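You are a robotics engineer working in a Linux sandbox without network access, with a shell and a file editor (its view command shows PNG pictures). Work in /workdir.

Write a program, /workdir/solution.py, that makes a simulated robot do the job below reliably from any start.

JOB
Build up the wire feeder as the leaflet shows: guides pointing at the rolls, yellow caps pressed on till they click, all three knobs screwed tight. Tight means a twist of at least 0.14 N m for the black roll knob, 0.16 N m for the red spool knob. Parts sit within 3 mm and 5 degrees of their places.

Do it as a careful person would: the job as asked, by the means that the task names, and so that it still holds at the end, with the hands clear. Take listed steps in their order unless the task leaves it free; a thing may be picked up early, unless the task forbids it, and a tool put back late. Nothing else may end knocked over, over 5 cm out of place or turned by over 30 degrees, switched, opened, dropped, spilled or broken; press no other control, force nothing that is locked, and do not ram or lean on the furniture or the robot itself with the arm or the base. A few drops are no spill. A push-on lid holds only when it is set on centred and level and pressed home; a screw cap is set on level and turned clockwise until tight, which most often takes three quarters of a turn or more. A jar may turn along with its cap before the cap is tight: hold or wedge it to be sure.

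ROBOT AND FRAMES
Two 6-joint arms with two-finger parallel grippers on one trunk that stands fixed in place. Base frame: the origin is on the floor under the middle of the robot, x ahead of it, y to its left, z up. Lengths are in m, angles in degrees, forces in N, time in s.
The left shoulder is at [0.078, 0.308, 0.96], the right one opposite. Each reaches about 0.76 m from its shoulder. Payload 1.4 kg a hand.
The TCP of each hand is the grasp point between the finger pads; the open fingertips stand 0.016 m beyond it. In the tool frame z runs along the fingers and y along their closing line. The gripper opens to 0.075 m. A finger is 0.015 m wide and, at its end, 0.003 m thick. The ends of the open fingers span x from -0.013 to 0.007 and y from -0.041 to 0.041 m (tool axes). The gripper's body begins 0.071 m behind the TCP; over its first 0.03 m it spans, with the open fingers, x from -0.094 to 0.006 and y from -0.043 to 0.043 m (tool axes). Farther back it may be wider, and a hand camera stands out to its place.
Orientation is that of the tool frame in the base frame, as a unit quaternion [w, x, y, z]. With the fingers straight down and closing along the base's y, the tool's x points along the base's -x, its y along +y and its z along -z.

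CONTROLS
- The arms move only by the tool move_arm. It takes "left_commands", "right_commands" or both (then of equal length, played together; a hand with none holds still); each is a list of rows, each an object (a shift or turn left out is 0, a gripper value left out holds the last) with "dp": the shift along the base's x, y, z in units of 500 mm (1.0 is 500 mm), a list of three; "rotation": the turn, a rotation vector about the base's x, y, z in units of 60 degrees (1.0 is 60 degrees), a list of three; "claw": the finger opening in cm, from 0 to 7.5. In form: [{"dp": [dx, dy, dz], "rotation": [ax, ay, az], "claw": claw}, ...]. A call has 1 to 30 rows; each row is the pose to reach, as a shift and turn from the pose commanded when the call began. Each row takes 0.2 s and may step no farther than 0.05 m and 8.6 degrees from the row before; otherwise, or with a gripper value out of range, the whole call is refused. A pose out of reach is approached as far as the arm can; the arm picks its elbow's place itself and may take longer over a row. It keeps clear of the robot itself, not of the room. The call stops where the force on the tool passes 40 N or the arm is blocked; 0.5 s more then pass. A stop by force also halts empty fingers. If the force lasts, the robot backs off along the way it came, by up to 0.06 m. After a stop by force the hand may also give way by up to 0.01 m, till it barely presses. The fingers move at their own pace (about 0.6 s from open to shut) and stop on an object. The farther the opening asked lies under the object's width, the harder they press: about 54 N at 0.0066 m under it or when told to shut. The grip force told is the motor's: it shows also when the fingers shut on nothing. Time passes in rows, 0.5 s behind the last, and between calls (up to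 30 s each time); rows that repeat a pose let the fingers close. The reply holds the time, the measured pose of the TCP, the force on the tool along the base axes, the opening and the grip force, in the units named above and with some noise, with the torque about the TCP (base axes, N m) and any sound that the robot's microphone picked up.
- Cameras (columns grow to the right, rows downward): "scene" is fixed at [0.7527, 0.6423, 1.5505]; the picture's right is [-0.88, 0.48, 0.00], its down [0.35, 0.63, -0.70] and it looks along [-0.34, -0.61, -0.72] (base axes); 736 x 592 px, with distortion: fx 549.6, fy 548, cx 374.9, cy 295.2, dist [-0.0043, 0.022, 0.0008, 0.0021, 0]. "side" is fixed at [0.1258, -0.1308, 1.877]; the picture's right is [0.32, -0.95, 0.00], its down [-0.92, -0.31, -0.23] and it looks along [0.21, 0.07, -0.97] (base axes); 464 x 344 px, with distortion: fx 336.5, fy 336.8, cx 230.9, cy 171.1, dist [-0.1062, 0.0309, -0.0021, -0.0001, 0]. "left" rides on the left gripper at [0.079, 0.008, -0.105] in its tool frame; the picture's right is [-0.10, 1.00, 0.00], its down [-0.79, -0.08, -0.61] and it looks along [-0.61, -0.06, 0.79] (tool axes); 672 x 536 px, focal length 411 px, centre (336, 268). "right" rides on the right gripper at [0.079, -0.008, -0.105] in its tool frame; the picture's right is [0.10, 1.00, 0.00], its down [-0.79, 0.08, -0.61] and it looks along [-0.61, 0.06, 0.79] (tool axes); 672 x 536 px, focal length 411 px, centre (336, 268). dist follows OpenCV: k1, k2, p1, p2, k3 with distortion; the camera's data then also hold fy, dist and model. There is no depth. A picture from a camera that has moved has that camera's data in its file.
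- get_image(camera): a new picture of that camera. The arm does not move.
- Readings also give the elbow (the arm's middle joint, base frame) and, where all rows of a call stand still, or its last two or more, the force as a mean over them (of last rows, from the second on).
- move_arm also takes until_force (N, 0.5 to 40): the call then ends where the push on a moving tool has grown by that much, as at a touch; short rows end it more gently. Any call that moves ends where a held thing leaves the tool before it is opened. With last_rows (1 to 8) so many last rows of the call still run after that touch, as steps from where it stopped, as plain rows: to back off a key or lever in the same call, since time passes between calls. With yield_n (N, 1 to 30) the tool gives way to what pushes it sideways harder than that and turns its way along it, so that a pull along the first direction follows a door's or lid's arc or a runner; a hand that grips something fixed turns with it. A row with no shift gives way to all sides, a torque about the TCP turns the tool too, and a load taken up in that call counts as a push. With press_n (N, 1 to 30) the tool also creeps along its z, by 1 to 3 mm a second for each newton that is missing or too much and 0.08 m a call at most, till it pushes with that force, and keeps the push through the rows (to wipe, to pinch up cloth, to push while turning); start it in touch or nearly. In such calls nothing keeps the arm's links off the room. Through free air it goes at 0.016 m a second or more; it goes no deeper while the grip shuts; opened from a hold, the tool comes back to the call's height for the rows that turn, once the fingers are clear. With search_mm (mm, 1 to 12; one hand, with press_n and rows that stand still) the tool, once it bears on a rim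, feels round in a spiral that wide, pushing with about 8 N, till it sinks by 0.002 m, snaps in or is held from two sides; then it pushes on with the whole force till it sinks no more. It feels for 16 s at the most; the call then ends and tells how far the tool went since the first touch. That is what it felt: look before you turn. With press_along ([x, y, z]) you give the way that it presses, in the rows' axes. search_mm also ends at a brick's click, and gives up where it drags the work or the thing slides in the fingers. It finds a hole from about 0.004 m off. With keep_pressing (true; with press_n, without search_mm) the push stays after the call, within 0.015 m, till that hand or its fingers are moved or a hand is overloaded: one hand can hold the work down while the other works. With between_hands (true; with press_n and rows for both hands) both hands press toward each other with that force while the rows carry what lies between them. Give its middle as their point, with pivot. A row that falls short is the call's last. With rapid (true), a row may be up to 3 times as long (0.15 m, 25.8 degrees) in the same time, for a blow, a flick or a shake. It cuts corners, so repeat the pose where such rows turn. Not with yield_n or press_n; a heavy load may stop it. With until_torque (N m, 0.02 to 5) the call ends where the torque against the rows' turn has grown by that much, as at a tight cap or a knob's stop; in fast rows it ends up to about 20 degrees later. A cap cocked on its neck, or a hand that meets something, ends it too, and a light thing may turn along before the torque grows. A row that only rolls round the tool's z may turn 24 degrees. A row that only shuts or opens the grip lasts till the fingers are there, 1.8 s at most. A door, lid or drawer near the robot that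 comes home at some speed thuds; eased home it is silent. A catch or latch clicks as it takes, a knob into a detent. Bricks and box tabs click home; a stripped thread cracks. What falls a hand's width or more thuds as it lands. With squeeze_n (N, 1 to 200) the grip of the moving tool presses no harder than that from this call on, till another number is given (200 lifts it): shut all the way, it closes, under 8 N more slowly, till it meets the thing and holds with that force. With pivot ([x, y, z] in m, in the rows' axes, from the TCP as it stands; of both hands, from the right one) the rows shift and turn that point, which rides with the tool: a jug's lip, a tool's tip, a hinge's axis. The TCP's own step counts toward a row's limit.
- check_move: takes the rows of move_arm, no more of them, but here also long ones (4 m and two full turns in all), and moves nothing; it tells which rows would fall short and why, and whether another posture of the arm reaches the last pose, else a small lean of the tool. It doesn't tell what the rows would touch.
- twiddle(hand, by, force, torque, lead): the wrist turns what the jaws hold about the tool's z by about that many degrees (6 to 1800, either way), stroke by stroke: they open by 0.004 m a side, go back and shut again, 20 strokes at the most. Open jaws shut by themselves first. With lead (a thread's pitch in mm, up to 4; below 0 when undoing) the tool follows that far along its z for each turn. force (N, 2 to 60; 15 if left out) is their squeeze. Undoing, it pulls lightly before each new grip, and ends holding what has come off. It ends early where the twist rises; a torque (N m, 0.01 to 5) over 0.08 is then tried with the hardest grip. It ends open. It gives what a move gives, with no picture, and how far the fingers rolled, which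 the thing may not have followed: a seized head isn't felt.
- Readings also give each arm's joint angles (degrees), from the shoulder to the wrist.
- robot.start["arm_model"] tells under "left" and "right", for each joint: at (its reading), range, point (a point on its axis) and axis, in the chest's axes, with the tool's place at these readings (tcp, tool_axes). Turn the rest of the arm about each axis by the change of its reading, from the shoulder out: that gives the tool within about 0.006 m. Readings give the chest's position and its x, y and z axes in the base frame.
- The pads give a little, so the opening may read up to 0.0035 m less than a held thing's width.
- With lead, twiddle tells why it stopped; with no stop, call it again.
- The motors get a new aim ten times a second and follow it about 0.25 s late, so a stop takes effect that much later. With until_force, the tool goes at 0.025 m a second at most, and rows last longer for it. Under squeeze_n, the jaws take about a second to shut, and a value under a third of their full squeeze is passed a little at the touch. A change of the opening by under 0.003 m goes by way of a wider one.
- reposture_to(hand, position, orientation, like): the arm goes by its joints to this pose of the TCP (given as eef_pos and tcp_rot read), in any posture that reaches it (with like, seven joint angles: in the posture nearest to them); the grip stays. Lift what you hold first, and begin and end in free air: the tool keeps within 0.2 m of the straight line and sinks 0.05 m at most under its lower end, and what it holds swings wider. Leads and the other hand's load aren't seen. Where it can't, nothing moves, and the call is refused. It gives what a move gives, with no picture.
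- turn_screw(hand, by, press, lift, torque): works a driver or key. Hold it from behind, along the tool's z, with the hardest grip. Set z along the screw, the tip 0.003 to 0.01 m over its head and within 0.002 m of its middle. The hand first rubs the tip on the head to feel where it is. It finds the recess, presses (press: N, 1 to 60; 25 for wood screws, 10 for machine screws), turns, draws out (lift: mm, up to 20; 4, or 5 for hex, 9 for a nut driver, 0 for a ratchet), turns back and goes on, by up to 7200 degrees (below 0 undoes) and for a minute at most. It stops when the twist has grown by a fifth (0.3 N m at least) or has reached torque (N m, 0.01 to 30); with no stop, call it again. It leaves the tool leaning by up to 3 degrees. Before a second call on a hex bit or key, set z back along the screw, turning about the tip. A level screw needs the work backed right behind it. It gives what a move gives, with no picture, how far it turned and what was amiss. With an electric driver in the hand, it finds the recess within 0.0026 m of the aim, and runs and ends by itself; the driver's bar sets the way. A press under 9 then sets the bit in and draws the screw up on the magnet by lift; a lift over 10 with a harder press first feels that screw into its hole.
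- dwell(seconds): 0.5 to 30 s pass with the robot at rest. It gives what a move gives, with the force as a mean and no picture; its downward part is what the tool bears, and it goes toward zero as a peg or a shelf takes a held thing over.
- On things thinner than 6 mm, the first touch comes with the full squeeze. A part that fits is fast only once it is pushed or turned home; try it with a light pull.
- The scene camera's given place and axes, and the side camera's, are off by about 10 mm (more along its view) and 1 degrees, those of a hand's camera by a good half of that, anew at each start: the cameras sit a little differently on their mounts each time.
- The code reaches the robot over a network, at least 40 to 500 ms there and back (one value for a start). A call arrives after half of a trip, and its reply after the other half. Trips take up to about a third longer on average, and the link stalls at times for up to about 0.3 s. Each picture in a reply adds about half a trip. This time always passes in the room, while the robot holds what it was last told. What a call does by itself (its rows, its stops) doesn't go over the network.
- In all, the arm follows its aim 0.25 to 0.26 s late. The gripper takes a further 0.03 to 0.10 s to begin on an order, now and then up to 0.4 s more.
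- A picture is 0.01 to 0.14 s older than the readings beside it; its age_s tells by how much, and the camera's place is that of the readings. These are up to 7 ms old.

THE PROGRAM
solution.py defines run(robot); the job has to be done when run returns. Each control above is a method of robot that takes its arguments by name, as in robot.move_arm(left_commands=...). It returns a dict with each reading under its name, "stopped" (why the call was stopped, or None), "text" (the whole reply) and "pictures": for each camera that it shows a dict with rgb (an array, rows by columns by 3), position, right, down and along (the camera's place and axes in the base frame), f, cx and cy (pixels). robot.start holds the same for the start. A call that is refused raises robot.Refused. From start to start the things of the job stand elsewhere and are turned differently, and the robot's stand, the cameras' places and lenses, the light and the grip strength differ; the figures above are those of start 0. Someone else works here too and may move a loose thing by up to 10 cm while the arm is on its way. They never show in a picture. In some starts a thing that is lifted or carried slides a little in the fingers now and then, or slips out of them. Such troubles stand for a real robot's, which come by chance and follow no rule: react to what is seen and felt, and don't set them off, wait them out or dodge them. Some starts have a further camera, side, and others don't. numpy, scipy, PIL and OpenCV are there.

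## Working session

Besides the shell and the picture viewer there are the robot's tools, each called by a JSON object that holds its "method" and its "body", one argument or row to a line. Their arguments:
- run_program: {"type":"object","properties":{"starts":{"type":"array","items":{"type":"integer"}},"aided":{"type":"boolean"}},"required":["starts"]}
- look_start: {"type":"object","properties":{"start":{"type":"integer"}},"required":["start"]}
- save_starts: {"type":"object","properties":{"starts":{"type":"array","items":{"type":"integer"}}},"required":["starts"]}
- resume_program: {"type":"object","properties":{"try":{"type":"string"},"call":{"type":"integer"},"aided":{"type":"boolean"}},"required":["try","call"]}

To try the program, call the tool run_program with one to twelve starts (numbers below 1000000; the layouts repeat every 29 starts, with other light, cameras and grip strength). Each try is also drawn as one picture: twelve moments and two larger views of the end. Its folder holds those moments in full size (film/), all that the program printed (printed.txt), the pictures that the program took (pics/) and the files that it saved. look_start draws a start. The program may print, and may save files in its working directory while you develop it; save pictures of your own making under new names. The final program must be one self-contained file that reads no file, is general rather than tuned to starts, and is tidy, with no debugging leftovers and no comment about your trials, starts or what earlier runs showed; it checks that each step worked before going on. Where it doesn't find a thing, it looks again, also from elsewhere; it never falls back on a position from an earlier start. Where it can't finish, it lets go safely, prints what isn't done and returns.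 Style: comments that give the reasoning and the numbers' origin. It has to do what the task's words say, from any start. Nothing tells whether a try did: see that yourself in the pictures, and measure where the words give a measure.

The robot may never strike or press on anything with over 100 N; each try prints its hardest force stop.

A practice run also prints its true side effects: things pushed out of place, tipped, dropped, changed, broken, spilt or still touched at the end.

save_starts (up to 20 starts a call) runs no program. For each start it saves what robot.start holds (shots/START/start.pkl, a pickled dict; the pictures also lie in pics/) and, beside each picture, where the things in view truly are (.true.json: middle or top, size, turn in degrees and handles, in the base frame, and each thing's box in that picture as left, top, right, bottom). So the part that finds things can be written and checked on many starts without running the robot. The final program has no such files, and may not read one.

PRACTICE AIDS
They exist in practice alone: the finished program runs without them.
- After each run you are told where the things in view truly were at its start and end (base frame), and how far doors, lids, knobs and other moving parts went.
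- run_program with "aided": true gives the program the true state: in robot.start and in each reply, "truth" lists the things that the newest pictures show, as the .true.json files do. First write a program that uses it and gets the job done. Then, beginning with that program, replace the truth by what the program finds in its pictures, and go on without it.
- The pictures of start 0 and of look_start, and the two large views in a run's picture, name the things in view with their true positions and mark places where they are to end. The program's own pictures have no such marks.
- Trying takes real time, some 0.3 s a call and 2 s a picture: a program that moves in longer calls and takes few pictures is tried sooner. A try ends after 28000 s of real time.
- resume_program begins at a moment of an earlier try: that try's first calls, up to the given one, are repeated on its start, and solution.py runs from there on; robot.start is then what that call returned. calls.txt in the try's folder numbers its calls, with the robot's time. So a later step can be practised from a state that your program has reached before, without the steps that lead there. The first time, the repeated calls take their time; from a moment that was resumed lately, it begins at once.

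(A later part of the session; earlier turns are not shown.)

```bash
cd /workdir/src; cat p5_arm.py
```

```text
# ------------------------------------------------------------------ calibration

class Calibration:
    """The plate's pose and each arm's errors, fitted to all views of the plate.

    The readings come from the motors. The true arm differs by a small fixed twist
    before each joint and at the tool (above all about the wrist's axes), and by
    backlash, which trails the way each motor is pulling.
    """

    UNMODELLED = spread(0.4, 0.4, 0.08, 0.08)

    def __init__(self):
        twists = np.tile(spread(1, 1, 0.15, 0.15), (7, 1))
        twists[0] = spread(15, 5, 0.5, 0.5)
        twists[range(6), np.add(AXES, 3)] = np.array([1, 1, 1, 3, 3, 3]) * DEG
        self.expected = np.r_[np.zeros(4), np.tile(np.r_[np.zeros(42), np.full(6, -0.1 * DEG)], 2)]
        self.spread = np.r_[np.ones(4), np.tile(np.r_[twists.ravel(), np.full(6, 0.06 * DEG)], 2)]
        self.x, self.views = self.expected.copy(), []
        self.of = {"left": slice(4, 52), "right": slice(52, 100)}
        self.unpack()

    def unpack(self):
        self.plate = pose(rz(self.x[3]), self.x[:3])
        self.twists = {side: [twist(x) for x in self.x[i][:42].reshape(7, 6)] for side, i in self.of.items()}
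        self.backlash = {side: self.x[i][42:] for side, i in self.of.items()}

    def frames(self, side, q):
        """The true frame before each joint, and last the tool's."""
        T, frames = shift(*BASE[side]), []
        for angle, axis, link, error in zip(q, AXES, LINKS, self.twists[side]):
            frames.append(T @ error)
            R = (rx, ry, rz)[axis](angle)
            T = frames[-1] @ pose(R, R @ link)
        return frames + [T @ pose(FINGERS_DOWN) @ self.twists[side][6]]

    def add(self, side, q, pull, plate_in_tool, information):
        A = adjoint(plate_in_tool)
        covariance = A @ np.linalg.inv(information + np.eye(6)) @ A.T + np.diag(self.UNMODELLED ** 2)
        self.views.append((side, q, pull, plate_in_tool, np.linalg.inv(covariance)))
        for sweep in range(4):
            H = np.diag(self.spread ** -2)
            g = H @ (np.r_[self.x[:4], self.expected[4:]] - self.x)
            for side in SIDES:
                # The task puts the fingertips within some millimetres of where they are read.
                frames = self.frames(side, np.zeros(6))
                J = np.zeros((3, len(self.x)))
                J[:, self.of[side]][:, :42] = np.hstack([adjoint(inv(frames[-1]) @ frame)[:3] for frame in frames])
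                H += J.T @ J / (3 * MM) ** 2
                g += J.T @ (inv(frames[-1]) @ fk(side, np.zeros(6)))[:3, 3] / (3 * MM) ** 2
            for side, q, pull, seen, weight in self.views:
                frames = self.frames(side, q + self.backlash[side] * pull)
                miss = untwist(inv(frames[-1]) @ self.plate @ inv(seen))
                by_twist = np.hstack([adjoint(inv(frames[-1]) @ frame) for frame in frames])
                J = np.zeros((6, len(self.x)))
                J[:, :4] = -adjoint(seen @ pose(rz(-self.x[3])))[:, [0, 1, 2, 5]]
                J[:, self.of[side]] = np.c_[by_twist, by_twist[:, 6 * np.arange(6) + AXES + 3] * pull]
                if sweep > 1:       # views that disagree with the rest count less
                    weight = weight / (1 + miss @ weight @ miss / 30)
                H += J.T @ weight @ J
                g += J.T @ weight @ miss
            self.x += np.linalg.solve(H, g)
            self.unpack()


# -------------------------------------------------------------------------- arm

OPEN = 75 * MM
SHOULDER = np.eye(6)[1]
STIFFNESS = np.array([80, 80, 80, 10, 10, 10])      # N m per radian of lead, from the force readings


class Setback(Exception):
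    """A step went wrong; the job takes stock and tries again."""


def camera_mount(side):
    """The pose of a hand's camera in the tool frame, as the task gives it but to more digits."""
    y = 1 if side == "left" else -1
    axes = np.array([(-0.0974 * y, 0.9952, 0), (-0.7871, -0.077 * y, -0.612), (-0.609, -0.0596 * y, 0.7909)]).T
    return pose(Rotation.from_matrix(axes).as_matrix(), (0.0792, 0.0077 * y, -0.10455 + 0.00085 * y))


def eased(steps, starting=(), slowing=(0.6, 0.3, 0.1)):
    """Shares of a way, slowing at the end: an abrupt stop would overshoot."""
    shares = np.cumsum([*starting, *[1] * int(steps + 1 - sum(starting) - sum(slowing)), *slowing])
    return shares / shares[-1]


def paced(path):
    """The way on from a path's first posture, at no more than 3 degrees a row for the heavy joints, which would lag."""
    return np.vstack([np.linspace(a, b, int(np.abs(b - a)[:3].max() / (3 * DEG)) + 2)[1:] for a, b in zip(path, path[1:])])


def friction(q, way):
    """How far each command must lead to keep its joint moving that way.

    Measured as the lag at the end of slow moves. The shoulder's grows with the
    arm's reach, and lifting takes more than lowering.
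    """
    reach = norm((chain("left", q)[1][4] - BASE["left"])[:2])
    return np.where(way > 0, [0.4, 0.55 + 2 * reach, 0.85, 0.85, 0.72, 0.9],
                    [-0.4, -0.3 - 3.8 * reach, -1.2, -0.85, -0.72, -0.9]) * DEG


class Arm:
    """One arm, steered joint by joint so that friction can be allowed for.

    q is what the motors read and command what they were last told.
    load is the kind of part in the hand and held its pose in the tool frame.
    """

    def __init__(self, robot, side, calibration):
        self.robot, self.side, self.calibration = robot, side, calibration
        self.sounds = []
        self.read(robot.start)
        self.command, self.claw = self.q, self.opening
        self.load = self.held = self.width = self.balance = None
        self.mount, self.outwards = camera_mount(side), np.sign(BASE[side][1])
        self.correction = np.eye(4)     # what a close view of the plate adds to the calibration
        self.parked = np.array([55 * self.outwards, -15, 10, -5, 0, 0]) * DEG

    def read(self, reply):
        w, x, y, z = reply[self.side + "_tcp_rot"]
        T = pose(Rotation.from_quat([x, y, z, w]).as_matrix(), reply[self.side + "_eef_pos"])
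        q = np.delete(reply[self.side + "_joint angles"], 2) - (0, 0, 90, 90, 90, 0)
        q = q * DEG * ((-1, 1, 1, 1, 1, 1) if self.side == "left" else (1, 1, 1, 1, -1, -1))
        # The angles are rounded to 0.1 degree, the position to 0.1 mm: use both.
        model, weight = fk(self.side, q), 1 / np.r_[[1e-4] * 3, [1.5e-3] * 3, [5e-4] * 6]
        miss = np.r_[T[:3, 3] - model[:3, 3], rotvec(T[:3, :3] @ model[:3, :3].T), np.zeros(6)]
        rows = np.vstack([jacobian(self.side, q), np.eye(6)]) * weight[:, None]
        self.q = q + np.linalg.lstsq(rows, miss * weight, rcond=None)[0]
        self.opening, self.reply = reply[self.side + "_gripper_width"], reply
        self.torque = reply[self.side + "_torque"][2]       # about the vertical, against a clockwise turn
        self.sounds.append(str(reply.get("heard", "")))

    @property
    def pull(self):
        return np.tanh((self.command - self.q) / (0.3 * DEG))

    @property
    def joints(self):
        """The readings less the backlash."""
        return self.q + self.calibration.backlash[self.side] * self.pull

    def tool_at(self, q):
        return self.correction @ self.calibration.frames(self.side, q)[-1]

    @property
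    def tool(self):
        """Where the tool truly is."""
        return self.tool_at(self.joints)

    @property
    def part(self):
        return self.tool @ self.held

    def bearing(self, point):
        return np.arctan2(*(point - BASE[self.side])[1::-1])

    def nearest(self, T):
        """The joints that bring the tool truly nearest to T, and the reach to spare."""
        q, spare = ik(self.side, T)
        for _ in range(3 if spare > -0.03 else 0):
            q, spare = ik(self.side, T @ inv(self.tool_at(q)) @ fk(self.side, q))
        return q, spare

    def solve(self, T, slack=2 * MM, margin=0.0):
        """The joints at which the tool truly is at T; None if out of reach."""
        q, spare = self.nearest(T)
        return q if spare > slack and (q > LOWER + margin).all() and (q < UPPER - margin).all() else None

    def towards(self, T):
        """The joints for T, or for a pose as near to it as the arm gets without a straight elbow."""
        q, spare = self.nearest(T)
        if spare < 2 * MM:
            q, _ = self.nearest(shift(*rz(q[0]) @ (spare - 2 * MM, 0, 0)) @ T)
        return np.clip(q, LOWER, UPPER)

    def send(self, commands, claw=None, **options):
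        """Plays joint commands as rows, split where a step would be too long. False if stopped."""
        self.claw = self.claw if claw is None else float(np.clip(claw, 0, OPEN))
        steps, todo = [self.command], [limited(q + self.lifting(q)) for q in commands]
        while todo:
            step = untwist(inv(fk(self.side, steps[-1])) @ fk(self.side, todo[0]))
            if norm(step[:3]) > 0.049 or norm(step[3:]) > 8.4 * DEG:
                todo.insert(0, (steps[-1] + todo[0]) / 2)
            else:
                steps.append(todo.pop(0))
        for batch in np.array_split(steps[1:], (len(steps) + 28) // 30):
            start = fk(self.side, self.command)
            rows = [dict(dp=((T[:3, 3] - start[:3, 3]) / 0.5).tolist(), claw=self.claw * 100,
                         rotation=(rotvec(T[:3, :3] @ start[:3, :3].T) / (60 * DEG)).tolist())
                    for T in (fk(self.side, q) for q in batch)]
            try:
                self.read(self.robot.move_arm(**{self.side + "_commands": rows}, **options))
            except self.robot.Refused as refusal:
                raise Setback(f"a move was refused: {refusal}") from refusal
            self.command = batch[-1]
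            if self.reply["stopped"] or "out of reach" in self.reply["text"]:
                self.restate(limited(self.q + self.lifting(self.q)))
                return False
        return True

    def restate(self, command):
        """Sets the command outright.

        Rows only ever shift it, so whatever the robot makes of them near its limits would add up unseen.
        """
        T, self.command = fk(self.side, command), command
        x, y, z, w = Rotation.from_matrix(T[:3, :3]).as_quat()
        with contextlib.suppress(self.robot.Refused):
            self.read(self.robot.reposture_to(hand=self.side, position=T[:3, 3].tolist(), orientation=[w, x, y, z],
                                              like=self.reply[self.side + "_joint angles"]))

    def lifting(self, q):
        """The leads that bear the load's weight."""
        return self.pushing(q, -WEIGHTS.get(self.load, 0))

    def pushing(self, q, force):
        """The leads with which the tool pushes straight down with that force."""
        return -jacobian(self.side, q)[2] * force / STIFFNESS

    def follow(self, path, claw=None, dwell=0, force=0, **options):
        """Moves the joints along a path, each command leading by the joint's friction."""
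        last, commands = self.joints, []
        lead = np.clip(self.command - last - self.lifting(last), 0.6 * friction(last, -1), 0.6 * friction(last, 1))
        for q in path:
            lead = np.where(np.abs(q - last) > 0.02 * DEG, friction(q, q - last), lead)
            commands += [at + lead + self.pushing(q, force) for at in ([q] if commands else [last, q])]
            last = q
        return self.send(commands + commands[-1:] * dwell, claw, **options)

    def go(self, T, step=5 * MM, dwell=1, **options):
        """Moves the tool along a straight line, by `step` a row."""
        start = self.tool
        way = untwist(inv(start) @ T)
        shares = eased(max(norm(way[:3]), 0.1 * norm(way[3:])) / step)
        return self.follow([self.towards(start @ twist(way * s)) for s in shares], dwell=dwell, **options)

    def hurry(self, path, claw):
        """Goes through postures in rows of 7 degrees or 45 mm, or of 5 degrees or 30 mm with a part."""
        places = np.array([fk(self.side, q)[:3, 3] for q in path])
        rows = np.maximum(np.abs(np.diff(path, axis=0)).max(1) / (7 * DEG), norm(np.diff(places, axis=0)) / 0.045)
        rows = np.r_[0, np.cumsum(rows * (1.45 if self.load else 1) + 1e-6)]
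        # It brakes for long: the stretched arm would swing 20 mm past its goal.
        at = eased(rows[-1], (0.3, 0.6), 0.72 ** np.arange(1, 10)) * rows[-1]
        return self.follow(np.transpose([np.interp(at, rows, joint) for joint in np.transpose(path)]), claw)

    def open(self, claw):
        self.send([self.joints], claw)

    def shut(self, squeeze=200):
        """Shuts the fingers and waits till they press; now and then they start late."""
        for _ in range(3):
            self.send([self.joints], 0, squeeze_n=squeeze)
            if self.reply[self.side + "_gripper_force"] > 12:
                return

    def steps_to(self, frame, T):
        """The small joint steps that bring a frame on the tool to the place and heading of T.

        The base and elbow joints are left out: they stick and jump by millimetres.
        """
        now, J = self.tool @ frame, jacobian(self.side, self.joints)
        J[:3] += np.cross(J[3:].T, now[:3, 3] - self.tool[:3, 3]).T
        turn, steps = rotvec(T[:3, :3] @ now[:3, :3].T)[2], np.zeros(6)
        n = 4 if abs(turn) > 0.8 * DEG else 3
        rows, joints = [0, 1, 2, 5][:n], [1, 3, 4, 5][:n]
        steps[joints] = np.linalg.solve(J[np.ix_(rows, joints)], np.r_[T[:3, 3] - now[:3, 3], turn][:n])
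        return np.clip(steps, -4 * DEG, 4 * DEG)

    @staticmethod
    def pulse(steps):
        """The lead that, held for one row, moves each wrist joint by its step (from the measured response)."""
        size = np.abs(steps[3:])
        lead = np.minimum(np.array([0.9, 1.3, 1.3]) * DEG + size / (0.42, 0.5, 0.45), 6 * DEG)
        return np.r_[0, 0, 0, np.sign(steps[3:]) * lead * (size > 0.04 * DEG)]

    def nudge(self, T):
        """Trims the tool's place by a few millimetres."""
        q, steps = self.joints, self.steps_to(np.eye(4), T)
        lead = friction(q, steps) * SHOULDER * (abs(steps[1]) > 0.2 * DEG)
        self.send([q + lead, q + lead + self.pulse(steps)] + [q + steps + lead] * 3)

    def peck(self, T):
        """Lifts the held part a little, trims it over T and lets it down with 2 to 4 N.

        Only the shoulder lifts and lowers, so the trimmed wrist stays as it is.
        Over a hole the part goes on for about 6 mm below T.
        """
        q, steps = self.joints, self.steps_to(self.held, T)
        up, down = (friction(q, -1) - 1.3 * DEG) * SHOULDER, friction(q, 1) * SHOULDER
        lifted = q + steps * SHOULDER + up
        self.send([lifted, lifted, lifted + self.pulse(steps), q + steps + up]
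                  + [q + steps + down + more * DEG * SHOULDER for more in (-0.8, 0.2, 0.6, 0.9, 0.9)])

    def press(self, force, shake=0.0, turn=0.0):
        """Pushes down with about that force while the wrist circles and rolls with these leads."""
        q = self.joints
        push = self.pushing(q, force)
        aim = q + push + friction(q, push) * (0, 1, 1, 0, 0, 0)
        phases = np.arange(12 if shake or turn else 0) * np.pi / 3
        wiggle = [np.array([0, 0, 0, shake * np.sin(a), shake * np.cos(a), turn * np.sin(a / 2)]) for a in phases]
        return self.send([aim] + [aim + lead for lead in wiggle] + [aim])

    def look(self):
        """A picture from this hand's camera, with the camera's true pose."""
        pic = Picture(self.robot.get_image(camera=self.side)["pictures"][self.side], self.balance)
        pic.T = self.tool @ self.mount
        pic.in_front = [(finger_shape(self.opening), inv(self.mount))]
        return pic

    def learn_camera(self, pic):
        """Learns the camera's colour cast and, from the outline of the open fingers, how it sits on the hand."""
        self.balance, fingers = pic.balance, finger_shape(self.opening)
        fits = [Fit(pic, fingers, shift(x * MM, y * MM, z * MM) @ inv(self.mount), spread(6, 6, 0.15, 0.15), (10, 6, 4, 2))
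                for x, y, z in [(0, 0, 0), *itertools.product((-5, 0, 5), (-5, 5), (-8, 8))]]
        best = max(fits, key=lambda fit: fit.score)
        fit = Fit(pic, fingers, best.view, spread(4, 4, 0.5, 0.5), (2, 1.5, 1, 0.7))
        trace("fingers", self.side, fit.score)
        if fit.score > 0.6:
            self.mount = inv(fit.view)

    def sight_plate(self, pic):
        """Adds a view of the plate to the calibration; False if it is not seen."""
        guess = inv(pic.T) @ self.calibration.plate
        fit = Fit(pic, PLATE, guess, spread(5, 5, 1, 1), (6, 3, 1.5, 0.8))
        if fit.score < 0.7:
            fit = find_plate(pic, self.calibration.plate[2, 3])
        if fit is None or fit.score < 0.6:
            return False
        fit = Fit(pic, PLATE, fit.view, spread(5, 5, 2, 2), (2, 1.2, 0.8, 0.7))
        self.calibration.add(self.side, self.q, self.pull, self.mount @ fit.view, fit.information)
        pic.T = self.calibration.plate @ inv(fit.view)
        return True

    def viewpoints(self, target, distances):
        """Postures, with their tool poses, from which the camera sees the target at these distances."""
        for turn, pitch, lean, distance in itertools.product((0, -35, 35, -70, 70), (-25, -5, 15, 30), (0, -20, 20), distances):
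            R = rz(self.bearing(target) + turn * DEG) @ ry(-pitch * DEG) @ rx(lean * DEG) @ FINGERS_DOWN
            # The fingers fill the lower half of the picture, so aim with the upper one.
            T = pose(R, target - R @ apply(self.mount, distance * unit(np.array([0, -0.2, 1]))))
            q = self.solve(T, 10 * MM, 10 * DEG)
            if q is not None:
                yield q, T
```

```bash
cd /workdir/src; cat p6_plan.py
```

```text
# --------------------------------------------------------------------- planning

FINGERTIP = np.array([5, 0, 16.4]) * MM       # the corner that is lowest when the hand leans back


@lru_cache(None)
def hand_points(side, opening_mm):
    """Points on the hand in the tool frame: the fingers as seen, the body and the camera with 3 to 4 mm to spare."""
    def grid(*ranges):
        return np.array(list(itertools.product(*(np.linspace(*numbers) for numbers in ranges))))

    z = np.r_[16.4:-30:-3, -30:-71:-8]
    back, thick = (np.interp(-z, (-16.4, 11.4, 43, 71), sizes) for sizes in ((-9, -30, -58, -82), (3, 7.6, 20.6, 30)))
    outline = ((0, 0), (0, 0.5), (0, 1), (0.25, 0.8), (0.5, 0.6), (0.75, 0.4), (1, 0.2), (0.5, 0))
    fingers = [np.c_[6.5 + a * (back - 6.5), sign * (opening_mm / 2 + b * thick), z] for a, b in outline for sign in (-1, 1)]
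    body, motor = grid((-98, 10, 6), (-47, 47, 6), (-105, -67, 2)), grid((-128, 0, 5), (-50, 50, 5), (-205, -140, 2))
    camera = apply(camera_mount(side), grid((-13, 13, 4), (-13, 13, 4), (-33, 3, 4)) * MM)
    return np.vstack([np.vstack(fingers + [body, motor]) * MM, camera])


def moving_points(arm, opening):
    """Points on the hand and on what it holds."""
    points = hand_points(arm.side, round(opening / MM))
    points = np.vstack([points[points[:, 2] > 15 * MM], points[::3]])
    if arm.load:
        corners = arm.load.shape.corners
        points = np.vstack([points, apply(arm.held, np.vstack([corners, corners * (0.5, 0.5, 1), (0, 0, 0)]))])
    return points


class Hold:
    """A grip on a part: the hand leant back by `pitch`, its lowest corner at `floor`, the part's axis 7 mm up the pads."""

    def __init__(self, heading, pitch, width, floor, x=0, y=0):
        z = floor + 7.4 * np.cos(pitch * DEG) + 6.4 * abs(np.sin(pitch * DEG))
        self.T = pose(leaning(heading * DEG, pitch), np.array([x, y, z]) * MM) @ shift(z=-9 * MM)
        self.heading, self.pitch, self.width = heading * DEG, pitch, width * MM

    def suits(self, T):
        """Whether, on a part at T, the hand comes from above and closes level."""
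        return T[2] @ self.T[:, 2] < -0.4 and abs(T[2] @ self.T[:, 1]) < 0.2


@lru_cache(None)
def holds(kind, pitches=(*range(-180, 180, 5), 48, 52, 54, 57)):
    # The finer steps are where the camera nears the table and each degree adds 3 mm of reach.
    return [Hold(heading, pitch, *sizes) for pitch in pitches for headings, *sizes in kind.holds for heading in headings]


def upright(T):
    return tilt_of(T) < 15 * DEG


def likelihood(part):
    """Ranks rival sightings of one thing: a part is likelier to stand upright."""
    return part.score + 0.1 * upright(part.T)


# A part goes HOME to its seat, ASIDE onto the table for another hold or hand, or is drawn NEARER.
# goal is its pose after the move. When it is drawn, hold is the pose of the tool that hooks it.
HOME, ASIDE, NEARER = range(3)
Move = namedtuple("Move", "cost way arm part hold goal")


class Bench:
    """What is known to stand where, and the ways in which the arms can handle it."""

    def __init__(self, calibration):
        self.calibration, self.leaflet = calibration, None
        self.loose, self.fitted = [], []
        self.random = np.random.default_rng(0)
        self.table_top = []     # places where a part was seen clearly and twice, so the table is sure to reach there

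    @property
    def plate(self):
        return self.calibration.plate

    @property
    def table(self):
        return self.plate[2, 3] - PLATE_HEIGHT

    def seated(self, seat, height=None):
        return self.plate @ pose(rz(seat.turn * DEG), np.r_[seat.xy, seat.foot if height is None else height] * MM)

    @property
    def missing(self):
        return [seat for seat in SEATS if seat not in self.fitted]

    def over_plate(self, place):
        return (np.abs(apply(inv(self.plate), place)[:2]) < (0.17, 0.08)).all()

    def outline(self):
        """As much of the table as is known to be there."""
        return cv2.convexHull(np.float32(np.vstack([apply(self.plate, PLATE.corners), *self.table_top])[:, :2]))

    def stock(self, kind):
        """The loose parts of a kind. Beyond the table, a mark on the floor can look like one, but not twice in one place."""
        return [part for part in self.loose if part.kind is kind
                and (part.confirmed or cv2.pointPolygonTest(self.outline(), part.middle[:2].tolist(), True) > -0.12)]

    def short_of(self, kind):
        return len(self.stock(kind)) < sum(seat.kind is kind for seat in self.missing)

    def fixed(self, but=None):
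        """(shape, pose) of the plate and of all else that is no loose part."""
        things = [(PLATE, self.plate), (TRUNK, np.eye(4))]
        things += [(seat.kind.shape, self.seated(seat)) for seat in self.fitted if seat is not but]
        return things + ([] if self.leaflet is None else [(LEAFLET, self.plate @ self.leaflet)])

    def things(self, but=None):
        return self.fixed() + [(part.kind.shape, part.T) for part in self.loose if part is not but]

    def forget(self, part):
        self.loose = [other for other in self.loose if other is not part]

    def in_the_way(self, eye, target):
        """How many things stand in or near the line of sight."""
        end = target + 0.025 * unit(eye - target)
        return sum(shape.hides(apply(inv(T), eye), apply(inv(T), [end]), 6 * MM)[0] for shape, T in self.things())

    def room(self, points, but=None, table=True):
        """How far these points stay from everything, up to 30 mm."""
        least = min(0.03, points[:, 2].min() - self.table) if table else 0.03
        for shape, T in self.things(but):
            near = points[norm(points - T[:3, 3]) < norm(shape.corners).max() + 0.03]
            if len(near):
                least = min(least, shape.distance(apply(inv(T), near)).min())
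        return least

    def hand_room(self, arm, T, opening, but=None):
        """Room round the hand. The fingertips work close above flat faces, so they count as 5 mm higher."""
        points = hand_points(arm.side, round(opening / MM))
        return self.room(apply(T, points) + np.outer(points[:, 2] > 0, (0, 0, 5 * MM)), but)

    def part_room(self, part, T):
        return self.room(apply(T, part.kind.shape.points[::4]), part, table=False)

    def effort(self, arm, T, width, but=None):
        """How awkward a pose is for an arm: stretched, twisted or cramped. Infinite if it can't be had."""
        q, spare = arm.nearest(T)
        if spare < 3 * MM or (q < LOWER + 2 * DEG).any() or (q > UPPER - 2 * DEG).any():
            return np.inf
        room = min(self.hand_room(arm, T, min(OPEN, width + gap), but) for gap in (0, 10 * MM))
        if room < 1.5 * MM:
            return np.inf
        return 3 * np.exp(-spare / 0.015) + 3 * np.exp(-room / (3 * MM)) + 0.25 * q[5] ** 2 + q[4] ** 2

    def ways_to_take(self, arm, part):
        """(effort, hold) for every way in which the arm can take the part."""
        def effort(hold):
            T = part.T @ hold.T
            # On their way down, the robot keeps the fingers off its beam as if they were wide open.
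            passing = TRUNK.distance(apply(shift(z=0.07) @ T, [(0, -OPEN / 2, 0), (0, OPEN / 2, 0)]), 0.06).min()
            # No part can be fitted with the hand leant forwards: that is only for fetching it from close by.
            return self.effort(arm, T, hold.width, part) + 5 * np.exp(-passing / 0.01) + upright(part.T) * max(0, -hold.pitch / 10)

        ways = [(effort(hold), hold) for hold in holds(part.kind) if hold.suits(part.T)]
        return [way for way in ways if way[0] < np.inf]

    def ways_home(self, arms, seat):
        """For every arm and hold that can fit the part, the move with the easiest heading."""
        # The hand must get there from above, and with a knob it must be able to turn on clockwise.
        also = [shift(z=(seat.top - seat.foot + 8) * MM)]
        also += [shift(z=(seat.mouth - seat.foot) * MM) @ spin(-30 * DEG)] * (seat.kind in KNOBS)
        known, moves = {}, {}
        for arm, hold in itertools.product(arms, (hold for hold in holds(seat.kind) if 0 <= hold.pitch <= 50)):
            for turn in range(0, 360, seat.any_turn):
                goal = self.seated(seat) @ spin(turn * DEG)
                key = arm, *np.round((goal @ hold.T).ravel(), 4)
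                if key not in known:
                    known[key] = self.effort(arm, goal @ hold.T, hold.width)
                    if known[key] < np.inf:
                        known[key] = max(known[key], *(self.effort(arm, goal @ T @ hold.T, hold.width) for T in also))
                # The more the hand leans, the worse its camera judges the part's place.
                cost = known[key] + (hold.pitch / 26) ** 2
                if cost < (moves[arm, hold].cost if (arm, hold) in moves else np.inf):
                    moves[arm, hold] = Move(cost, HOME, arm, None, hold, goal)
        return moves

    def plan(self, arms, kind, ways_home, tried):
        """The best next move for a part of this kind. The more moves were `tried`, the more it differs from them."""
        def reluctance(arm, part, hold):
            stale = sum(0.5 + (old.hold.heading == hold.heading) for old in tried
                        if old.way != NEARER and old.arm is arm and norm(old.part.middle - part.middle) < 0.015)
            # What has fallen on the plate goes first: it may be in the way of its twin.
            return stale + 10 * any(self.over_plate(other.middle) for other in parts if other is not part)

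        parts, whim = self.stock(kind), max(0, len(tried) - 1) / 2
        takes = [Move(effort + reluctance(arm, part, hold) + whim * self.random.random(), ASIDE, arm, part, hold, None)
                 for part in parts for arm in arms for effort, hold in self.ways_to_take(arm, part)]
        moves = [home._replace(cost=take.cost + home.cost, part=take.part)
                 for take in takes if (home := ways_home.get((take.arm, take.hold)))]
        # Handling a part twice is reckoned as costly as fitting it with the hand leant by 40 degrees.
        worth = min((move.cost for move in moves), default=np.inf) - min(home.cost for home in ways_home.values())
        takes = [take._replace(cost=take.cost + 2.4) for take in takes if take.cost + 2.6 < worth]
        moves += self.ways_aside(sorted(takes, key=lambda take: take.cost)[:40], ways_home)
        if not moves:
            moves = [move for part in parts for arm in arms for move in self.ways_nearer(arm, part, whim)]
        return min(moves, key=lambda move: move.cost, default=None)

    def ways_aside(self, takes, ways_home):
        """A sample of the ways to set a part down: as upright as can be, and handy for an arm that can fit it."""
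        outline, moves = self.outline(), []
        for n in range(4000 if takes else 0):
            take = takes[n % len(takes)]
            arm, part, hold = take.arm, take.part, take.hold
            spot = np.r_[self.random.uniform(outline.min((0, 1)), outline.max((0, 1))), self.table]
            if cv2.pointPolygonTest(outline, spot[:2].tolist(), False) < 0:
                continue
            # The backs of the fingers limit the lean one way, the camera the other.
            R = leaning(arm.bearing(spot) + self.random.normal(0, 55 * DEG), np.clip(hold.pitch, -35, 65))
            R = R @ ry(-self.random.choice((0, 5, 10, 15, 20)) * DEG) if hold.pitch > 50 and not upright(part.T) else R
            goal = set_on(part.kind, R @ hold.T[:3, :3].T, spot)
            room = self.part_room(part, goal)
            cost = self.effort(arm, goal @ hold.T, hold.width, part) if room > 0.012 else np.inf
            if cost < np.inf:
                rest = settled(part.kind, goal)
                cost += norm(spot - part.middle) + (tilt_of(goal) + tilt_of(rest)) / (20 * DEG) + (0.03 - room) / 0.03
                cost += self.cost_from(part, rest, ways_home) if upright(rest) else self.cost_of_righting(arm, part, rest)
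                moves.append(take._replace(cost=take.cost + cost, goal=goal))
        return moves

    def cost_of_righting(self, arm, part, place):
        """The cost of a further move, with a hold from which the hand can lean till the part stands (or lies, if it is on its head)."""
        pitches = (-40, 60, 75) if tilt_of(place) < 110 * DEG else (-125, 145)
        return 8 + min([10] + [self.effort(arm, place @ hold.T, hold.width, part) for hold in holds(part.kind, pitches)
                               if hold.suits(place)])

    def cost_from(self, part, place, ways_home):
        """The cost of fitting a part from a place; where no hold allows that, a guess that guides it nearer."""
        def guess(home):
            skew = wrap(yaw_of(place) + home.hold.heading - home.arm.bearing(place[:3, 3]))
            reach = 0.485 + 0.004 * home.hold.pitch * np.cos(skew)      # at table height, from the kinematics
            return home.cost + 0.5 * skew ** 2 + max(0, norm((place[:3, 3] - BASE[home.arm.side])[:2]) - reach) / 0.02

        likely = sorted(ways_home.values(), key=guess)[:3]
        return min(guess(likely[0]) + 5, *(home.cost + self.effort(home.arm, place @ home.hold.T, home.hold.width, part)
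                                           for home in likely))

    def ways_nearer(self, arm, part, whim):
        """Ways to rake in a part that no hold reaches.

        Rolled so that its camera clears the table, the hand can lean much farther. Its shut
        fingertips hook behind the part's top or, failing that, into the hollow in its middle.
        """
        corners = apply(part.T, part.kind.shape.corners) - part.middle
        top = corners[corners[:, 2] > corners[:, 2].max() - 4 * MM]
        for turn in (0, -20, 20):
            heading = arm.bearing(part.middle) + turn * DEG
            out = rz(heading)[:, 0]
            free = list(itertools.takewhile(lambda way: self.part_room(part, shift(*-way * out) @ part.T) > 6 * MM,
                                            np.arange(20, 81, 10) * MM))
            hooks = [(0, (top @ out).max() + 7 * MM)] + [(2, hollow * MM) for hollow in HOLLOWS.get(part.kind, ())]
            for (cost, beyond), pitch, roll in itertools.product(hooks, range(25, 74, 3), (0, -45, 45, -65, 65, -90, 90)):
                R = leaning(heading, pitch) @ rz(roll * DEG)
                T = pose(R, part.middle + beyond * out + (0, 0, top[:, 2].max() - 4 * MM) - R @ FINGERTIP)
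                cost += self.effort(arm, T, 0, part) + pitch / 10 + whim * self.random.random()
                for way in free[::-1] if cost < np.inf else ():
                    if all(self.effort(arm, shift(*-s * out) @ T, 0, part) < np.inf for s in free if s <= way):
                        yield Move(cost - way / 0.02, NEARER, arm, part, T, shift(*-way * out) @ part.T)
                        break

    def headroom(self, points, T):
        """How far a hand at T must rise to be 15 mm clear of everything, as a fast move needs."""
        rises = np.arange(0, 61, 5) * MM
        return rises[np.argmax([min(self.room(apply(T, points) + (0, 0, rise)), 15 * MM) for rise in rises])]

    def route(self, arm, goal, points):
        """Joint postures that lead to the goal: as directly as is safe, else up, in, across and down."""
        ends = [arm.tool, arm.tool_at(goal)]
        end_room = [self.room(apply(T, points)) for T in ends]
        best = -np.inf, None
        for level, back in ((0, 0), (0.03, 0), (0.07, 0), (0.11, 0), (0.14, 0), (0.14, 0.05), (0.16, 0.12), (0.2, 0.2)):
            legs = []
            for q, T in zip((arm.joints, goal), ends):
                reach = norm((T[:3, 3] - BASE[arm.side])[:2])
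                beside_beam = reach < 0.2 and T[2, 3] < 0.9     # the hand leaves such a place slanting outwards
                rise = max(0.06 * beside_beam, self.table + level - apply(T, points)[:, 2].min())
                inwards = rz(q[0]) @ (-np.clip(reach - 0.35, 0, back), 0, 0)
                up = rz(q[0]) @ (0.7 * beside_beam, 0, 1)
                steps = [z * up for z in np.linspace(0, rise, int(np.ceil(rise / 0.03)) + 1)[1:]]
                steps += [inwards + (0, 0, rise)] if inwards.any() else []
                legs.append([q] + [arm.towards(shift(*step) @ T) for step in steps])
            path, margin = legs[0] + legs[1][::-1], np.inf
            for a, b in zip(path, path[1:]):
                for q in np.linspace(a, b, int(np.abs(b - a).max() / (2 * DEG)) + 2)[1:]:
                    # Keep 20 mm off everything, and less only as the way nears its ends.
                    T = arm.tool_at(q)
                    wanted = min(0.02, *(room - 2 * MM + 0.5 * norm((T - end)[:2, 3]) for room, end in zip(end_room, ends)))
                    margin = min(margin, self.room(apply(T, points)) - wanted)
            if margin > 0:
                return path
            best = max(best, (margin, path), key=lambda way: way[0])
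        trace("tight route", best[0] / MM)
        return best[1]
```

```bash
cd /workdir/src; sed -n 1,380p p7_job.py
```

```text
# -------------------------------------------------------------------------- job

TURNING_GAP = 13 * MM       # how much wider than a knob the fingers open to go back round it
TURNING_STEP = 7            # degrees a row
THREAD_TURNS = 6            # 7.5 mm of M8 thread on the studs, 9 mm of M10 on the spindle
STIFF = 0.19                # N m as read: a knob that runs free shows up to 0.14, one at its end 0.2 or more
TIGHT = 0.36                # N m as read: the job's 0.14 or 0.16, plus that 0.14 of joint friction, plus margin


class Job:
    def __init__(self, robot):
        self.robot, self.calibration = robot, Calibration()
        self.arms = [Arm(robot, side, self.calibration) for side in SIDES]
        self.workers = []       # the arms that could be calibrated
        self.bench = Bench(self.calibration)
        self.random = self.bench.random
        self.last_seen = None       # where the part that is being fitted was last known to be

    # ---- moving

    def travel(self, arm, goal, claw=None):
        """Takes the arm to a posture by a clear way, with the other arm out of it."""
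        for other in self.arms:
            if other is not arm and goal is not arm.parked:
                self.park(other)
        # Fast moves stray from their path, so they begin and end well above anything near.
        points, end = moving_points(arm, max(arm.opening, claw or 0)), arm.tool_at(goal)
        rise, drop = (self.bench.headroom(points, T) for T in (arm.tool, end))
        if rise:
            arm.go(shift(z=rise) @ arm.tool, 10 * MM)
        for _ in range(2):
            arm.restate(arm.command)
            self.check_grip(arm)
            arrived = arm.hurry(self.bench.route(arm, arm.towards(shift(z=drop) @ end) if drop else goal, points), claw)
            self.check_grip(arm)
            if arrived:
                break
        else:
            raise Setback("the arm was stopped on its way")
        arm.restate(arm.command)
        if drop:
            arm.go(end, 8 * MM, dwell=2)

    def park(self, arm):
        if np.abs(arm.q - arm.parked).max() > 5 * DEG:
            self.travel(arm, arm.parked, OPEN)

    @staticmethod
    def settle(arm, T, tolerance, any_height=False):
        """Trims the hand onto T, and tells how far off it stays."""
        for tries in range(4):
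            aim = arm.tool_at(arm.towards(shift(z=arm.tool[2, 3] - T[2, 3]) @ T)) if any_height else T
            off, turned = norm(untwist(inv(aim) @ arm.tool).reshape(2, 3))
            trace("settle", untwist(inv(aim) @ arm.tool) * U, any_height)
            if tries == 3 or (off < tolerance and turned < 3 * DEG):
                return off
            if off < 7 * MM and turned < 3 * DEG:
                arm.nudge(aim)
            else:
                arm.go(aim)

    def reach_down(self, arm, T):
        """Lowers the open fingers round a part."""
        self.settle(arm, T, 2.5 * MM, any_height=True)
        above = arm.tool
        arm.go(T)
        if self.settle(arm, T, 2.5 * MM) > 6 * MM:
            arm.go(above)
            raise Setback("the fingers do not get round the part")

    # ---- looking

    @staticmethod
    def sweep(arm, turn=0.0):
        """Postures, high and close to the shoulder, from which the camera covers the table ahead."""
        under, near, far = (20, 10, -5, 0, 0), (0, 5, -10, 0, 0), (15, -5, -32, 0, 0)
        stops = (35, near), (-35, near), (-50, far), (-20, far), (10, far), (40, far), (25, under), (-35, under)
        return [np.r_[np.clip(swing + turn * arm.outwards, -50, 100) * arm.outwards, rest] * DEG for swing, rest in stops]

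    def find_feeder(self):
        """Finds the plate and the leaflet roughly, from the fixed cameras or else from the hands'."""
        def pictures():
            for camera in sorted(set(self.robot.start["pictures"]) - set(SIDES)):
                yield Picture(self.robot.get_image(camera=camera)["pictures"][camera])
            for arm in self.arms:
                for q in self.sweep(arm):
                    self.travel(arm, q)
                    yield arm.look()

        found = False
        for pic in pictures():
            fit = find_plate(pic, 0.78)     # a workbench's usual height, plus the plate
            if fit is None or fit.score < 0.6:
                continue
            T, found = pic.T @ fit.view, True
            self.calibration.x[:4] = *T[:3, 3], yaw_of(T)
            self.calibration.unpack()
            pic.T = self.bench.plate @ inv(fit.view)
            leaflet = find_leaflet(pic, self.bench.plate)
            trace("plate", fit.score, T[:3, 3], "leaflet", leaflet.score, leaflet.count)
            if leaflet.score > 0.8 and leaflet.count > 80:
                self.bench.leaflet = inv(fit.view) @ leaflet.view
                break
        return found

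    def calibrate(self, arm):
        """Looks at the plate from six postures that differ as much as the arm allows."""
        plate = self.bench.plate
        target, postures = apply(plate, (0.02, 0, 0)), []
        for distances in ((0.26, 0.34), (0.42, 0.5)):
            if len(postures) < 12:
                postures += [q for q, T in arm.viewpoints(target, distances)
                             if T[2, 3] > target[2] + 0.11 and apply(inv(plate), T[:3, 3])[1] < 0]
        chosen = [arm.q]
        for _ in range(min(6, len(postures))):
            chosen.append(max(postures, key=lambda q: norm((np.array(chosen) - q) * (1, 1, 1, 1, 1, 0.6)).min()))
        views = []
        for q in sorted(chosen[1:], key=lambda q: q[5]):
            self.travel(arm, q)
            pic = arm.look()
            if arm.sight_plate(pic):
                views.append((pic, inv(self.bench.plate) @ pic.T))
        for pic, camera in views:
            pic.T = self.bench.plate @ camera
            self.take_stock(pic)
        trace("calibrated", arm.side, len(views), self.calibration.x[:4] * U[:4])
        return len(views) >= 3

    def take_stock(self, pic, lost=None, expected=None):
        """Brings the list of loose parts up to date. A `lost` kind is also sought tipped over."""
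        bench = self.bench
        plate, *others = [(shape, inv(pic.T) @ T) for shape, T in bench.fixed()]
        hand = pic.in_front[:1]

        def on_table(place):
            return min(norm((place - base)[:2]) for base in BASE.values()) < 0.85 and not bench.over_plate(place)

        pic.in_front = hand + others + [plate]
        seen = spot_parts(pic, KINDS, bench.table, on_table)
        if lost:
            seen += spot_parts(pic, [lost], bench.table, on_table, tipped=True)
        if expected:
            lies_on_plate = bench.over_plate(expected.middle)
            behind_plate = PLATE.hides(inv(plate[1])[:3, 3], apply(inv(bench.plate), [expected.T[:3, 3]]), 0)[0]
            pic.in_front = hand + ([plate] if behind_plate and not lies_on_plate else [])
            # From afar, the spool's spokes can be mistaken.
            poses = [expected.T @ spin(turn * DEG) for turn in range(0, SPOOL.period if expected.kind is SPOOL else 1, 10)]
            tracked = sight(pic, expected.kind, poses, 8 * MM, GREY if lies_on_plate else TABLE)
            if not any(part.score > 0.5 and upright(part.T) and norm(part.middle - tracked.middle) < 0.01 for part in seen):
                trace("tracked", tracked.score)
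                seen.append(tracked)
            pic.in_front = hand + others + [plate]
        hidden = pic.silhouette(pic.in_front)

        def gone(part):
            whole = pic.silhouette([(part.kind.shape, inv(pic.T) @ part.T)])
            shown = whole > hidden
            return (pic.inside(pic.pixels(apply(inv(pic.T), part.middle)), 20) and shown.sum() > max(150, whole.sum() / 2)
                    and (pic.colours[shown] == TABLE).mean() > 0.9)

        bench.loose = [part for part in bench.loose if not gone(part)]
        for part in sorted((part for part in seen if part.score > 0.5), key=likelihood):
            # Two parts can't share a place: the nearer, or else the clearer, view of it counts. Upright is likelier.
            same = [old for old in bench.loose if norm(old.middle - part.middle) < max(old.kind.radius, part.kind.radius) + 5 * MM]
            for old in same:
                if old.kind is part.kind and (old.confirmed or old not in seen):
                    old.confirmed = part.confirmed = True
            if all(part.range < max(old.range + 0.03, 0.25) for old in same):
                bench.loose = [old for old in bench.loose if old not in same] + [part]
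                trace("seen", part)
            if part.score > 0.7 and part.confirmed:
                bench.table_top.append(part.T[:3, 3])
        return [part for part in seen if part in bench.loose]

    def survey(self, arm):
        """Pictures of the arm's side of the table, which lies square to the plate; no two surveys are alike."""
        for q in self.sweep(arm, wrap(yaw_of(self.bench.plate) + np.pi / 2) / DEG + self.random.uniform(-8, 8)):
            self.travel(arm, q, OPEN)
            yield arm, arm.look()

    def views_of(self, target, count, arms=None):
        """Pictures of a place, from close by and steeply above as far as can be, each from another side."""
        def cost(arm, q, eye, hindrances):
            return (norm(eye - target) + norm((eye - target)[:2]) / 2 + 0.2 * hindrances + 0.05 * norm(q - arm.q)
                    + sum(max(0, 0.15 - norm(eye - other)) for other in used) + 0.05 * self.random.random())

        views, used = [], []
        for arm in arms or self.workers:
            for q, T in arm.viewpoints(target, (0.22, 0.3, 0.4)):
                if self.bench.hand_room(arm, T, OPEN) > 0.029:
                    eye = (T @ arm.mount)[:3, 3]
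                    views.append((arm, q, eye, self.bench.in_the_way(eye, target)))
        for _ in range(count if views else 0):
            arm, q, eye, _ = min(views, key=lambda view: cost(*view))
            used.append(eye)
            self.travel(arm, q, OPEN)
            yield arm, arm.look()

    def on_seat(self, arm, pic, seat):
        """The part that this picture shows on its seat or stuck above it, if any."""
        kind = seat.kind
        self.align(arm, pic)
        pic.in_front[1:] = [(shape, inv(pic.T) @ T) for shape, T in self.bench.fixed(seat)[1:]]
        home = inv(pic.T) @ self.bench.seated(seat)
        poses = [shift(z=z * MM) @ spin(turn * DEG) for z in np.arange(0, seat.mouth - seat.foot + 2, 2.5)
                 for turn in range(0, kind.period, min(seat.any_turn, 180))]
        if kind in GUIDES:      # one that is knocked wedges in its socket at 13 degrees
            poses += [pose(rz(a) @ rx(13 * DEG) @ rz(-a), (0, 0, 5 * MM)) @ shift(z=-3 * MM) for a in np.arange(4) * np.pi / 2]
        fit = max((Fit(pic, kind.shape, home @ T, spread(0.4, 2, 0.7, 5)) for T in poses), key=lambda fit: fit.score)
        score = fit.score * min(1, filling(pic, kind, fit.view) / 0.6)
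        trace("on seat", kind.name, score, fit.count, untwist(inv(home) @ fit.view) * U)
        # The edges of an empty seat alone can score a little over a half.
        return Sighting(score, kind, pic.T @ fit.view, norm(fit.view[:3, 3])) if score > 0.57 else None

    def is_placed(self, part, seat):
        """Whether a part sits as the job asks. A knob need only stand on its thread; a cap must have clicked."""
        if part is None or seat.kind in KNOBS:
            return part is not None
        miss = inv(self.bench.seated(seat)) @ part.T
        turned = seat.any_turn >= 180 and abs(wrap(yaw_of(miss), seat.any_turn * DEG)) > 10 * DEG
        return miss[2, 3] < 2.5 * MM and tilt_of(miss) < 5 * DEG and not turned and (seat.kind is not CAP or self.clicked())

    def clicked(self):
        return any("snap" in sound or "click" in sound for arm in self.arms for sound in arm.sounds)

    def search(self, seat):
        """Looks for a part that has gone astray. True if it turns out to be in its place."""
        bench, kind = self.bench, seat.kind
        place = apply(bench.seated(seat), kind.middle)
        for arm, pic in self.views_of(place, 3 if norm((place - self.last_seen)[:2]) < 0.02 else 0):
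            part = self.on_seat(arm, pic, seat)
            if self.is_placed(part, seat):
                bench.loose = [other for other in bench.loose if norm((other.middle - place)[:2]) > 0.01]
                return True
            self.take_stock(pic, kind)
            if part:
                bench.loose = [other for other in bench.loose if norm(other.middle - part.middle) > 0.02] + [part]
        views = itertools.chain(self.views_of(np.r_[self.last_seen[:2], bench.table + 0.02], 2), *map(self.survey, self.workers))
        while bench.short_of(kind) and (view := next(views, None)):
            self.take_stock(view[1], kind)
        # These views also show what the plate hides from the surveys.
        quarters = apply(bench.plate, list(itertools.product((-0.1, 0.1), (0.04, -0.04), [0])))
        views, fallen = itertools.chain(*(self.views_of(quarter, 2) for quarter in quarters)), []
        while bench.short_of(kind) and all(part.score < 0.65 for part in fallen) and (view := next(views, None)):
            self.align(*view)
            self.take_stock(view[1], kind)
            fallen += self.fallen_on_plate(view[1], kind)
        if fallen and bench.short_of(kind):
            bench.loose.append(max(fallen, key=likelihood))
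        return False

    def fallen_on_plate(self, pic, kind):
        """Seeks a part on the plate. A grey one doesn't stand out there, so its edges are tried all over."""
        bench, parts = self.bench, []
        pic.in_front[1:] = [(shape, inv(pic.T) @ T) for shape, T in bench.fixed()[1:]]
        places = apply(bench.plate, np.array(list(itertools.product(range(-150, 151, 30), range(-60, 61, 30), [0]))) * MM)
        for tipped in (False, True):
            if kind.colour == GREY:
                parts += [sight(pic, kind, resting(kind, place, tipped), 17 * MM, GREY) for place in places
                          if pic.inside(pic.pixels(apply(inv(pic.T), place)))]
            else:
                parts += spot_parts(pic, [kind], bench.plate[2, 3], bench.over_plate, tipped)
        trace("on plate", *(np.r_[part.score * 100, part.middle / MM, tilt_of(part.T) / DEG].round() for part in parts if part.score > 0.55))
        return [part for part in parts if part.score > 0.55 and bench.part_room(part, shift(z=4 * MM) @ part.T) > -MM]

    def inspect_guides(self):
        """The guides stand loose in their sockets: one that is seen knocked askew has to be fitted again."""
        bench, doubtful = self.bench, []
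        for arm, pic in self.views_of(apply(bench.seated(SEATS[1]), MIDDLE.middle), 1):
            doubtful = [seat for seat in bench.fitted
                        if seat.kind in GUIDES and not self.is_placed(self.on_seat(arm, pic, seat), seat)]
        for seat in doubtful:
            bench.fitted.remove(seat)
            bench.loose = [part for part in bench.loose if part.kind is not seat.kind]
            self.last_seen = bench.seated(seat)[:3, 3]
            try:
                self.search(seat)
            finally:
                if not any(part.kind is seat.kind for part in bench.loose):
                    bench.fitted.append(seat)

    def check_load(self, arm):
        """Measures how the part sits in the hand and, where the plate shows, where the hand is."""
        def matched(poses, radius, doubt):
            fit = match_part(pic, kind, [inv(arm.mount) @ T for T in poses], radius, doubt)
            fit.score *= min(1, filling(pic, kind, fit.view) / kind.filled) ** 2
            return fit

        pic, kind = arm.look(), arm.load
        fit = matched([arm.held], 2 * MM, spread(1.5, 1.5, 0.7, 2))
        if fit.score < 0.6:
            # It may have slid or swivelled between the pads, or have lain otherwise than it seemed.
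            swivels = [[shift(*pivot) @ pose(ry(a * DEG)) @ shift(*-pivot) @ arm.held for a in range(first, first + 30, 6)]
                       for pivot in (np.array([0, 0, 9 * MM]), apply(arm.held, kind.middle)) for first in range(-102, 102, 30)]
            wider = max((matched(poses, 10 * MM, spread(5, 5, 4, 4)) for poses in swivels), key=lambda fit: fit.score)
            if wider.score > fit.score + 0.12:      # the best of many guesses scores a little more by chance
                fit = wider
        trace("held", fit.score, untwist(inv(arm.held) @ arm.mount @ fit.view) * U)
        if fit.score < 0.45:
            raise Setback("the part is not seen in the hand")
        arm.held = arm.mount @ fit.view
        self.align(arm, pic)

    def align(self, arm, pic):
        """Corrects the hand's pose by the plate as this picture shows it."""
        things = self.bench.fixed()[1:] + ([(arm.load.shape, arm.part)] if arm.load else [])
        pic.in_front[1:] = [(shape, inv(pic.T) @ T) for shape, T in things]
        fit = Fit(pic, PLATE, inv(pic.T) @ self.bench.plate, spread(1.5, 1.5, 0.2, 0.2), (5, 3, 1.5, 0.8))
        trace("align", fit.score, fit.count, (self.bench.plate @ inv(fit.view) @ inv(arm.mount) - arm.tool)[:3, 3] / MM)
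        if fit.count > 30 and fit.score > (0.6 if fit.count > 60 else 0.8):
            arm.correction = self.bench.plate @ inv(pic.T @ fit.view) @ arm.correction
            pic.T = self.bench.plate @ inv(fit.view)

    # ---- handling

    def widest_opening(self, arm, T, width, but=None):
        """The opening that leaves the fingers most room on both of their sides."""
        gaps = [gap for gap in np.arange(8, 2, -1) * MM if width + 2 * gap <= OPEN + MM]
        return width + 2 * max(gaps, key=lambda gap: min(gap, self.bench.hand_room(arm, T, width + 2 * gap, but) + MM))

    def look_closely(self, arm, part):
        """The part as seen from the hand just above it; None if it is gone or lies otherwise.

        Where it can't be made out from there, the hand looks from elsewhere and comes back.
        """
        kind, posture, claw = part.kind, arm.joints, arm.claw
        astray = not upright(part.T) or part.T[2, 3] > self.bench.table + 0.02
        for n, (_, pic) in enumerate(itertools.chain([(arm, arm.look())], self.views_of(part.middle, 2, [arm]))):
            for new in self.take_stock(pic, kind if astray or n else None, part):
                if new.kind is kind and norm(new.middle - part.middle) < 15 * MM:
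                    turn = yaw_of(inv(part.T) @ new.T)
                    new.T = new.T @ spin(wrap(turn, kind.period * DEG) - turn)
                    trace("close", n, new.score, untwist(inv(part.T) @ new.T) * U)
                    if norm(untwist(inv(part.T) @ new.T)[3:]) > 15 * DEG:
                        return None
                    if n:
                        self.travel(arm, posture, claw)
                    return new
            if part not in self.bench.loose:
                break
        self.bench.forget(part)
        return None

    def pick(self, arm, part, hold):
        """Takes a part up. False if a look from close by calls for another plan."""
        kind, T = part.kind, part.T @ hold.T
        rise = apply(part.T, kind.shape.corners)[:, 2].max() + 16 * MM - apply(T, FINGERTIP)[2]
        self.travel(arm, arm.towards(shift(z=rise) @ T), self.widest_opening(arm, T, hold.width, part))
        part = self.look_closely(arm, part)
        if part is None:
            return False
        T = part.T @ hold.T
        if arm.solve(T, 0) is None or self.bench.hand_room(arm, T, arm.opening, part) < 0:
            return False
        self.reach_down(arm, T)
        arm.shut()
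        trace("shut", arm.opening / MM, hold.width / MM, untwist(inv(T) @ arm.tool) * U)
        self.bench.forget(part)
        self.check_width(arm, hold)
        # The jaws centre the part and square it to themselves.
        x, _, z, _, swivel, _ = untwist(inv(arm.tool) @ T)
        arm.load, arm.held, arm.width = kind, twist([x, 0, z, 0, swivel, 0]) @ inv(hold.T), arm.opening
        self.lift(arm)
        return True

    def lift(self, arm):
        """Draws the held part straight up off the table, or off any pin that it may be on."""
        def caught(rise):
            return PLATE.distance(apply(inv(self.bench.plate) @ shift(z=rise) @ arm.part, foot)).min() < 8 * MM

        foot = np.array([(0, 0, 0)] + [(x, 0, 0) for x in (-0.02, 0.02) if arm.load is LEVER])
        T = shift(z=next(rise for rise in itertools.count(20 * MM, 5 * MM) if not caught(rise))) @ arm.tool
        for more in (0, 10 * MM, 20 * MM):      # the stretched arm sags under the spool
            arm.go(shift(z=more) @ T)
            self.check_grip(arm)
            if arm.tool[2, 3] > T[2, 3] - 12 * MM:
                return
        raise Setback("the part does not come up")
```

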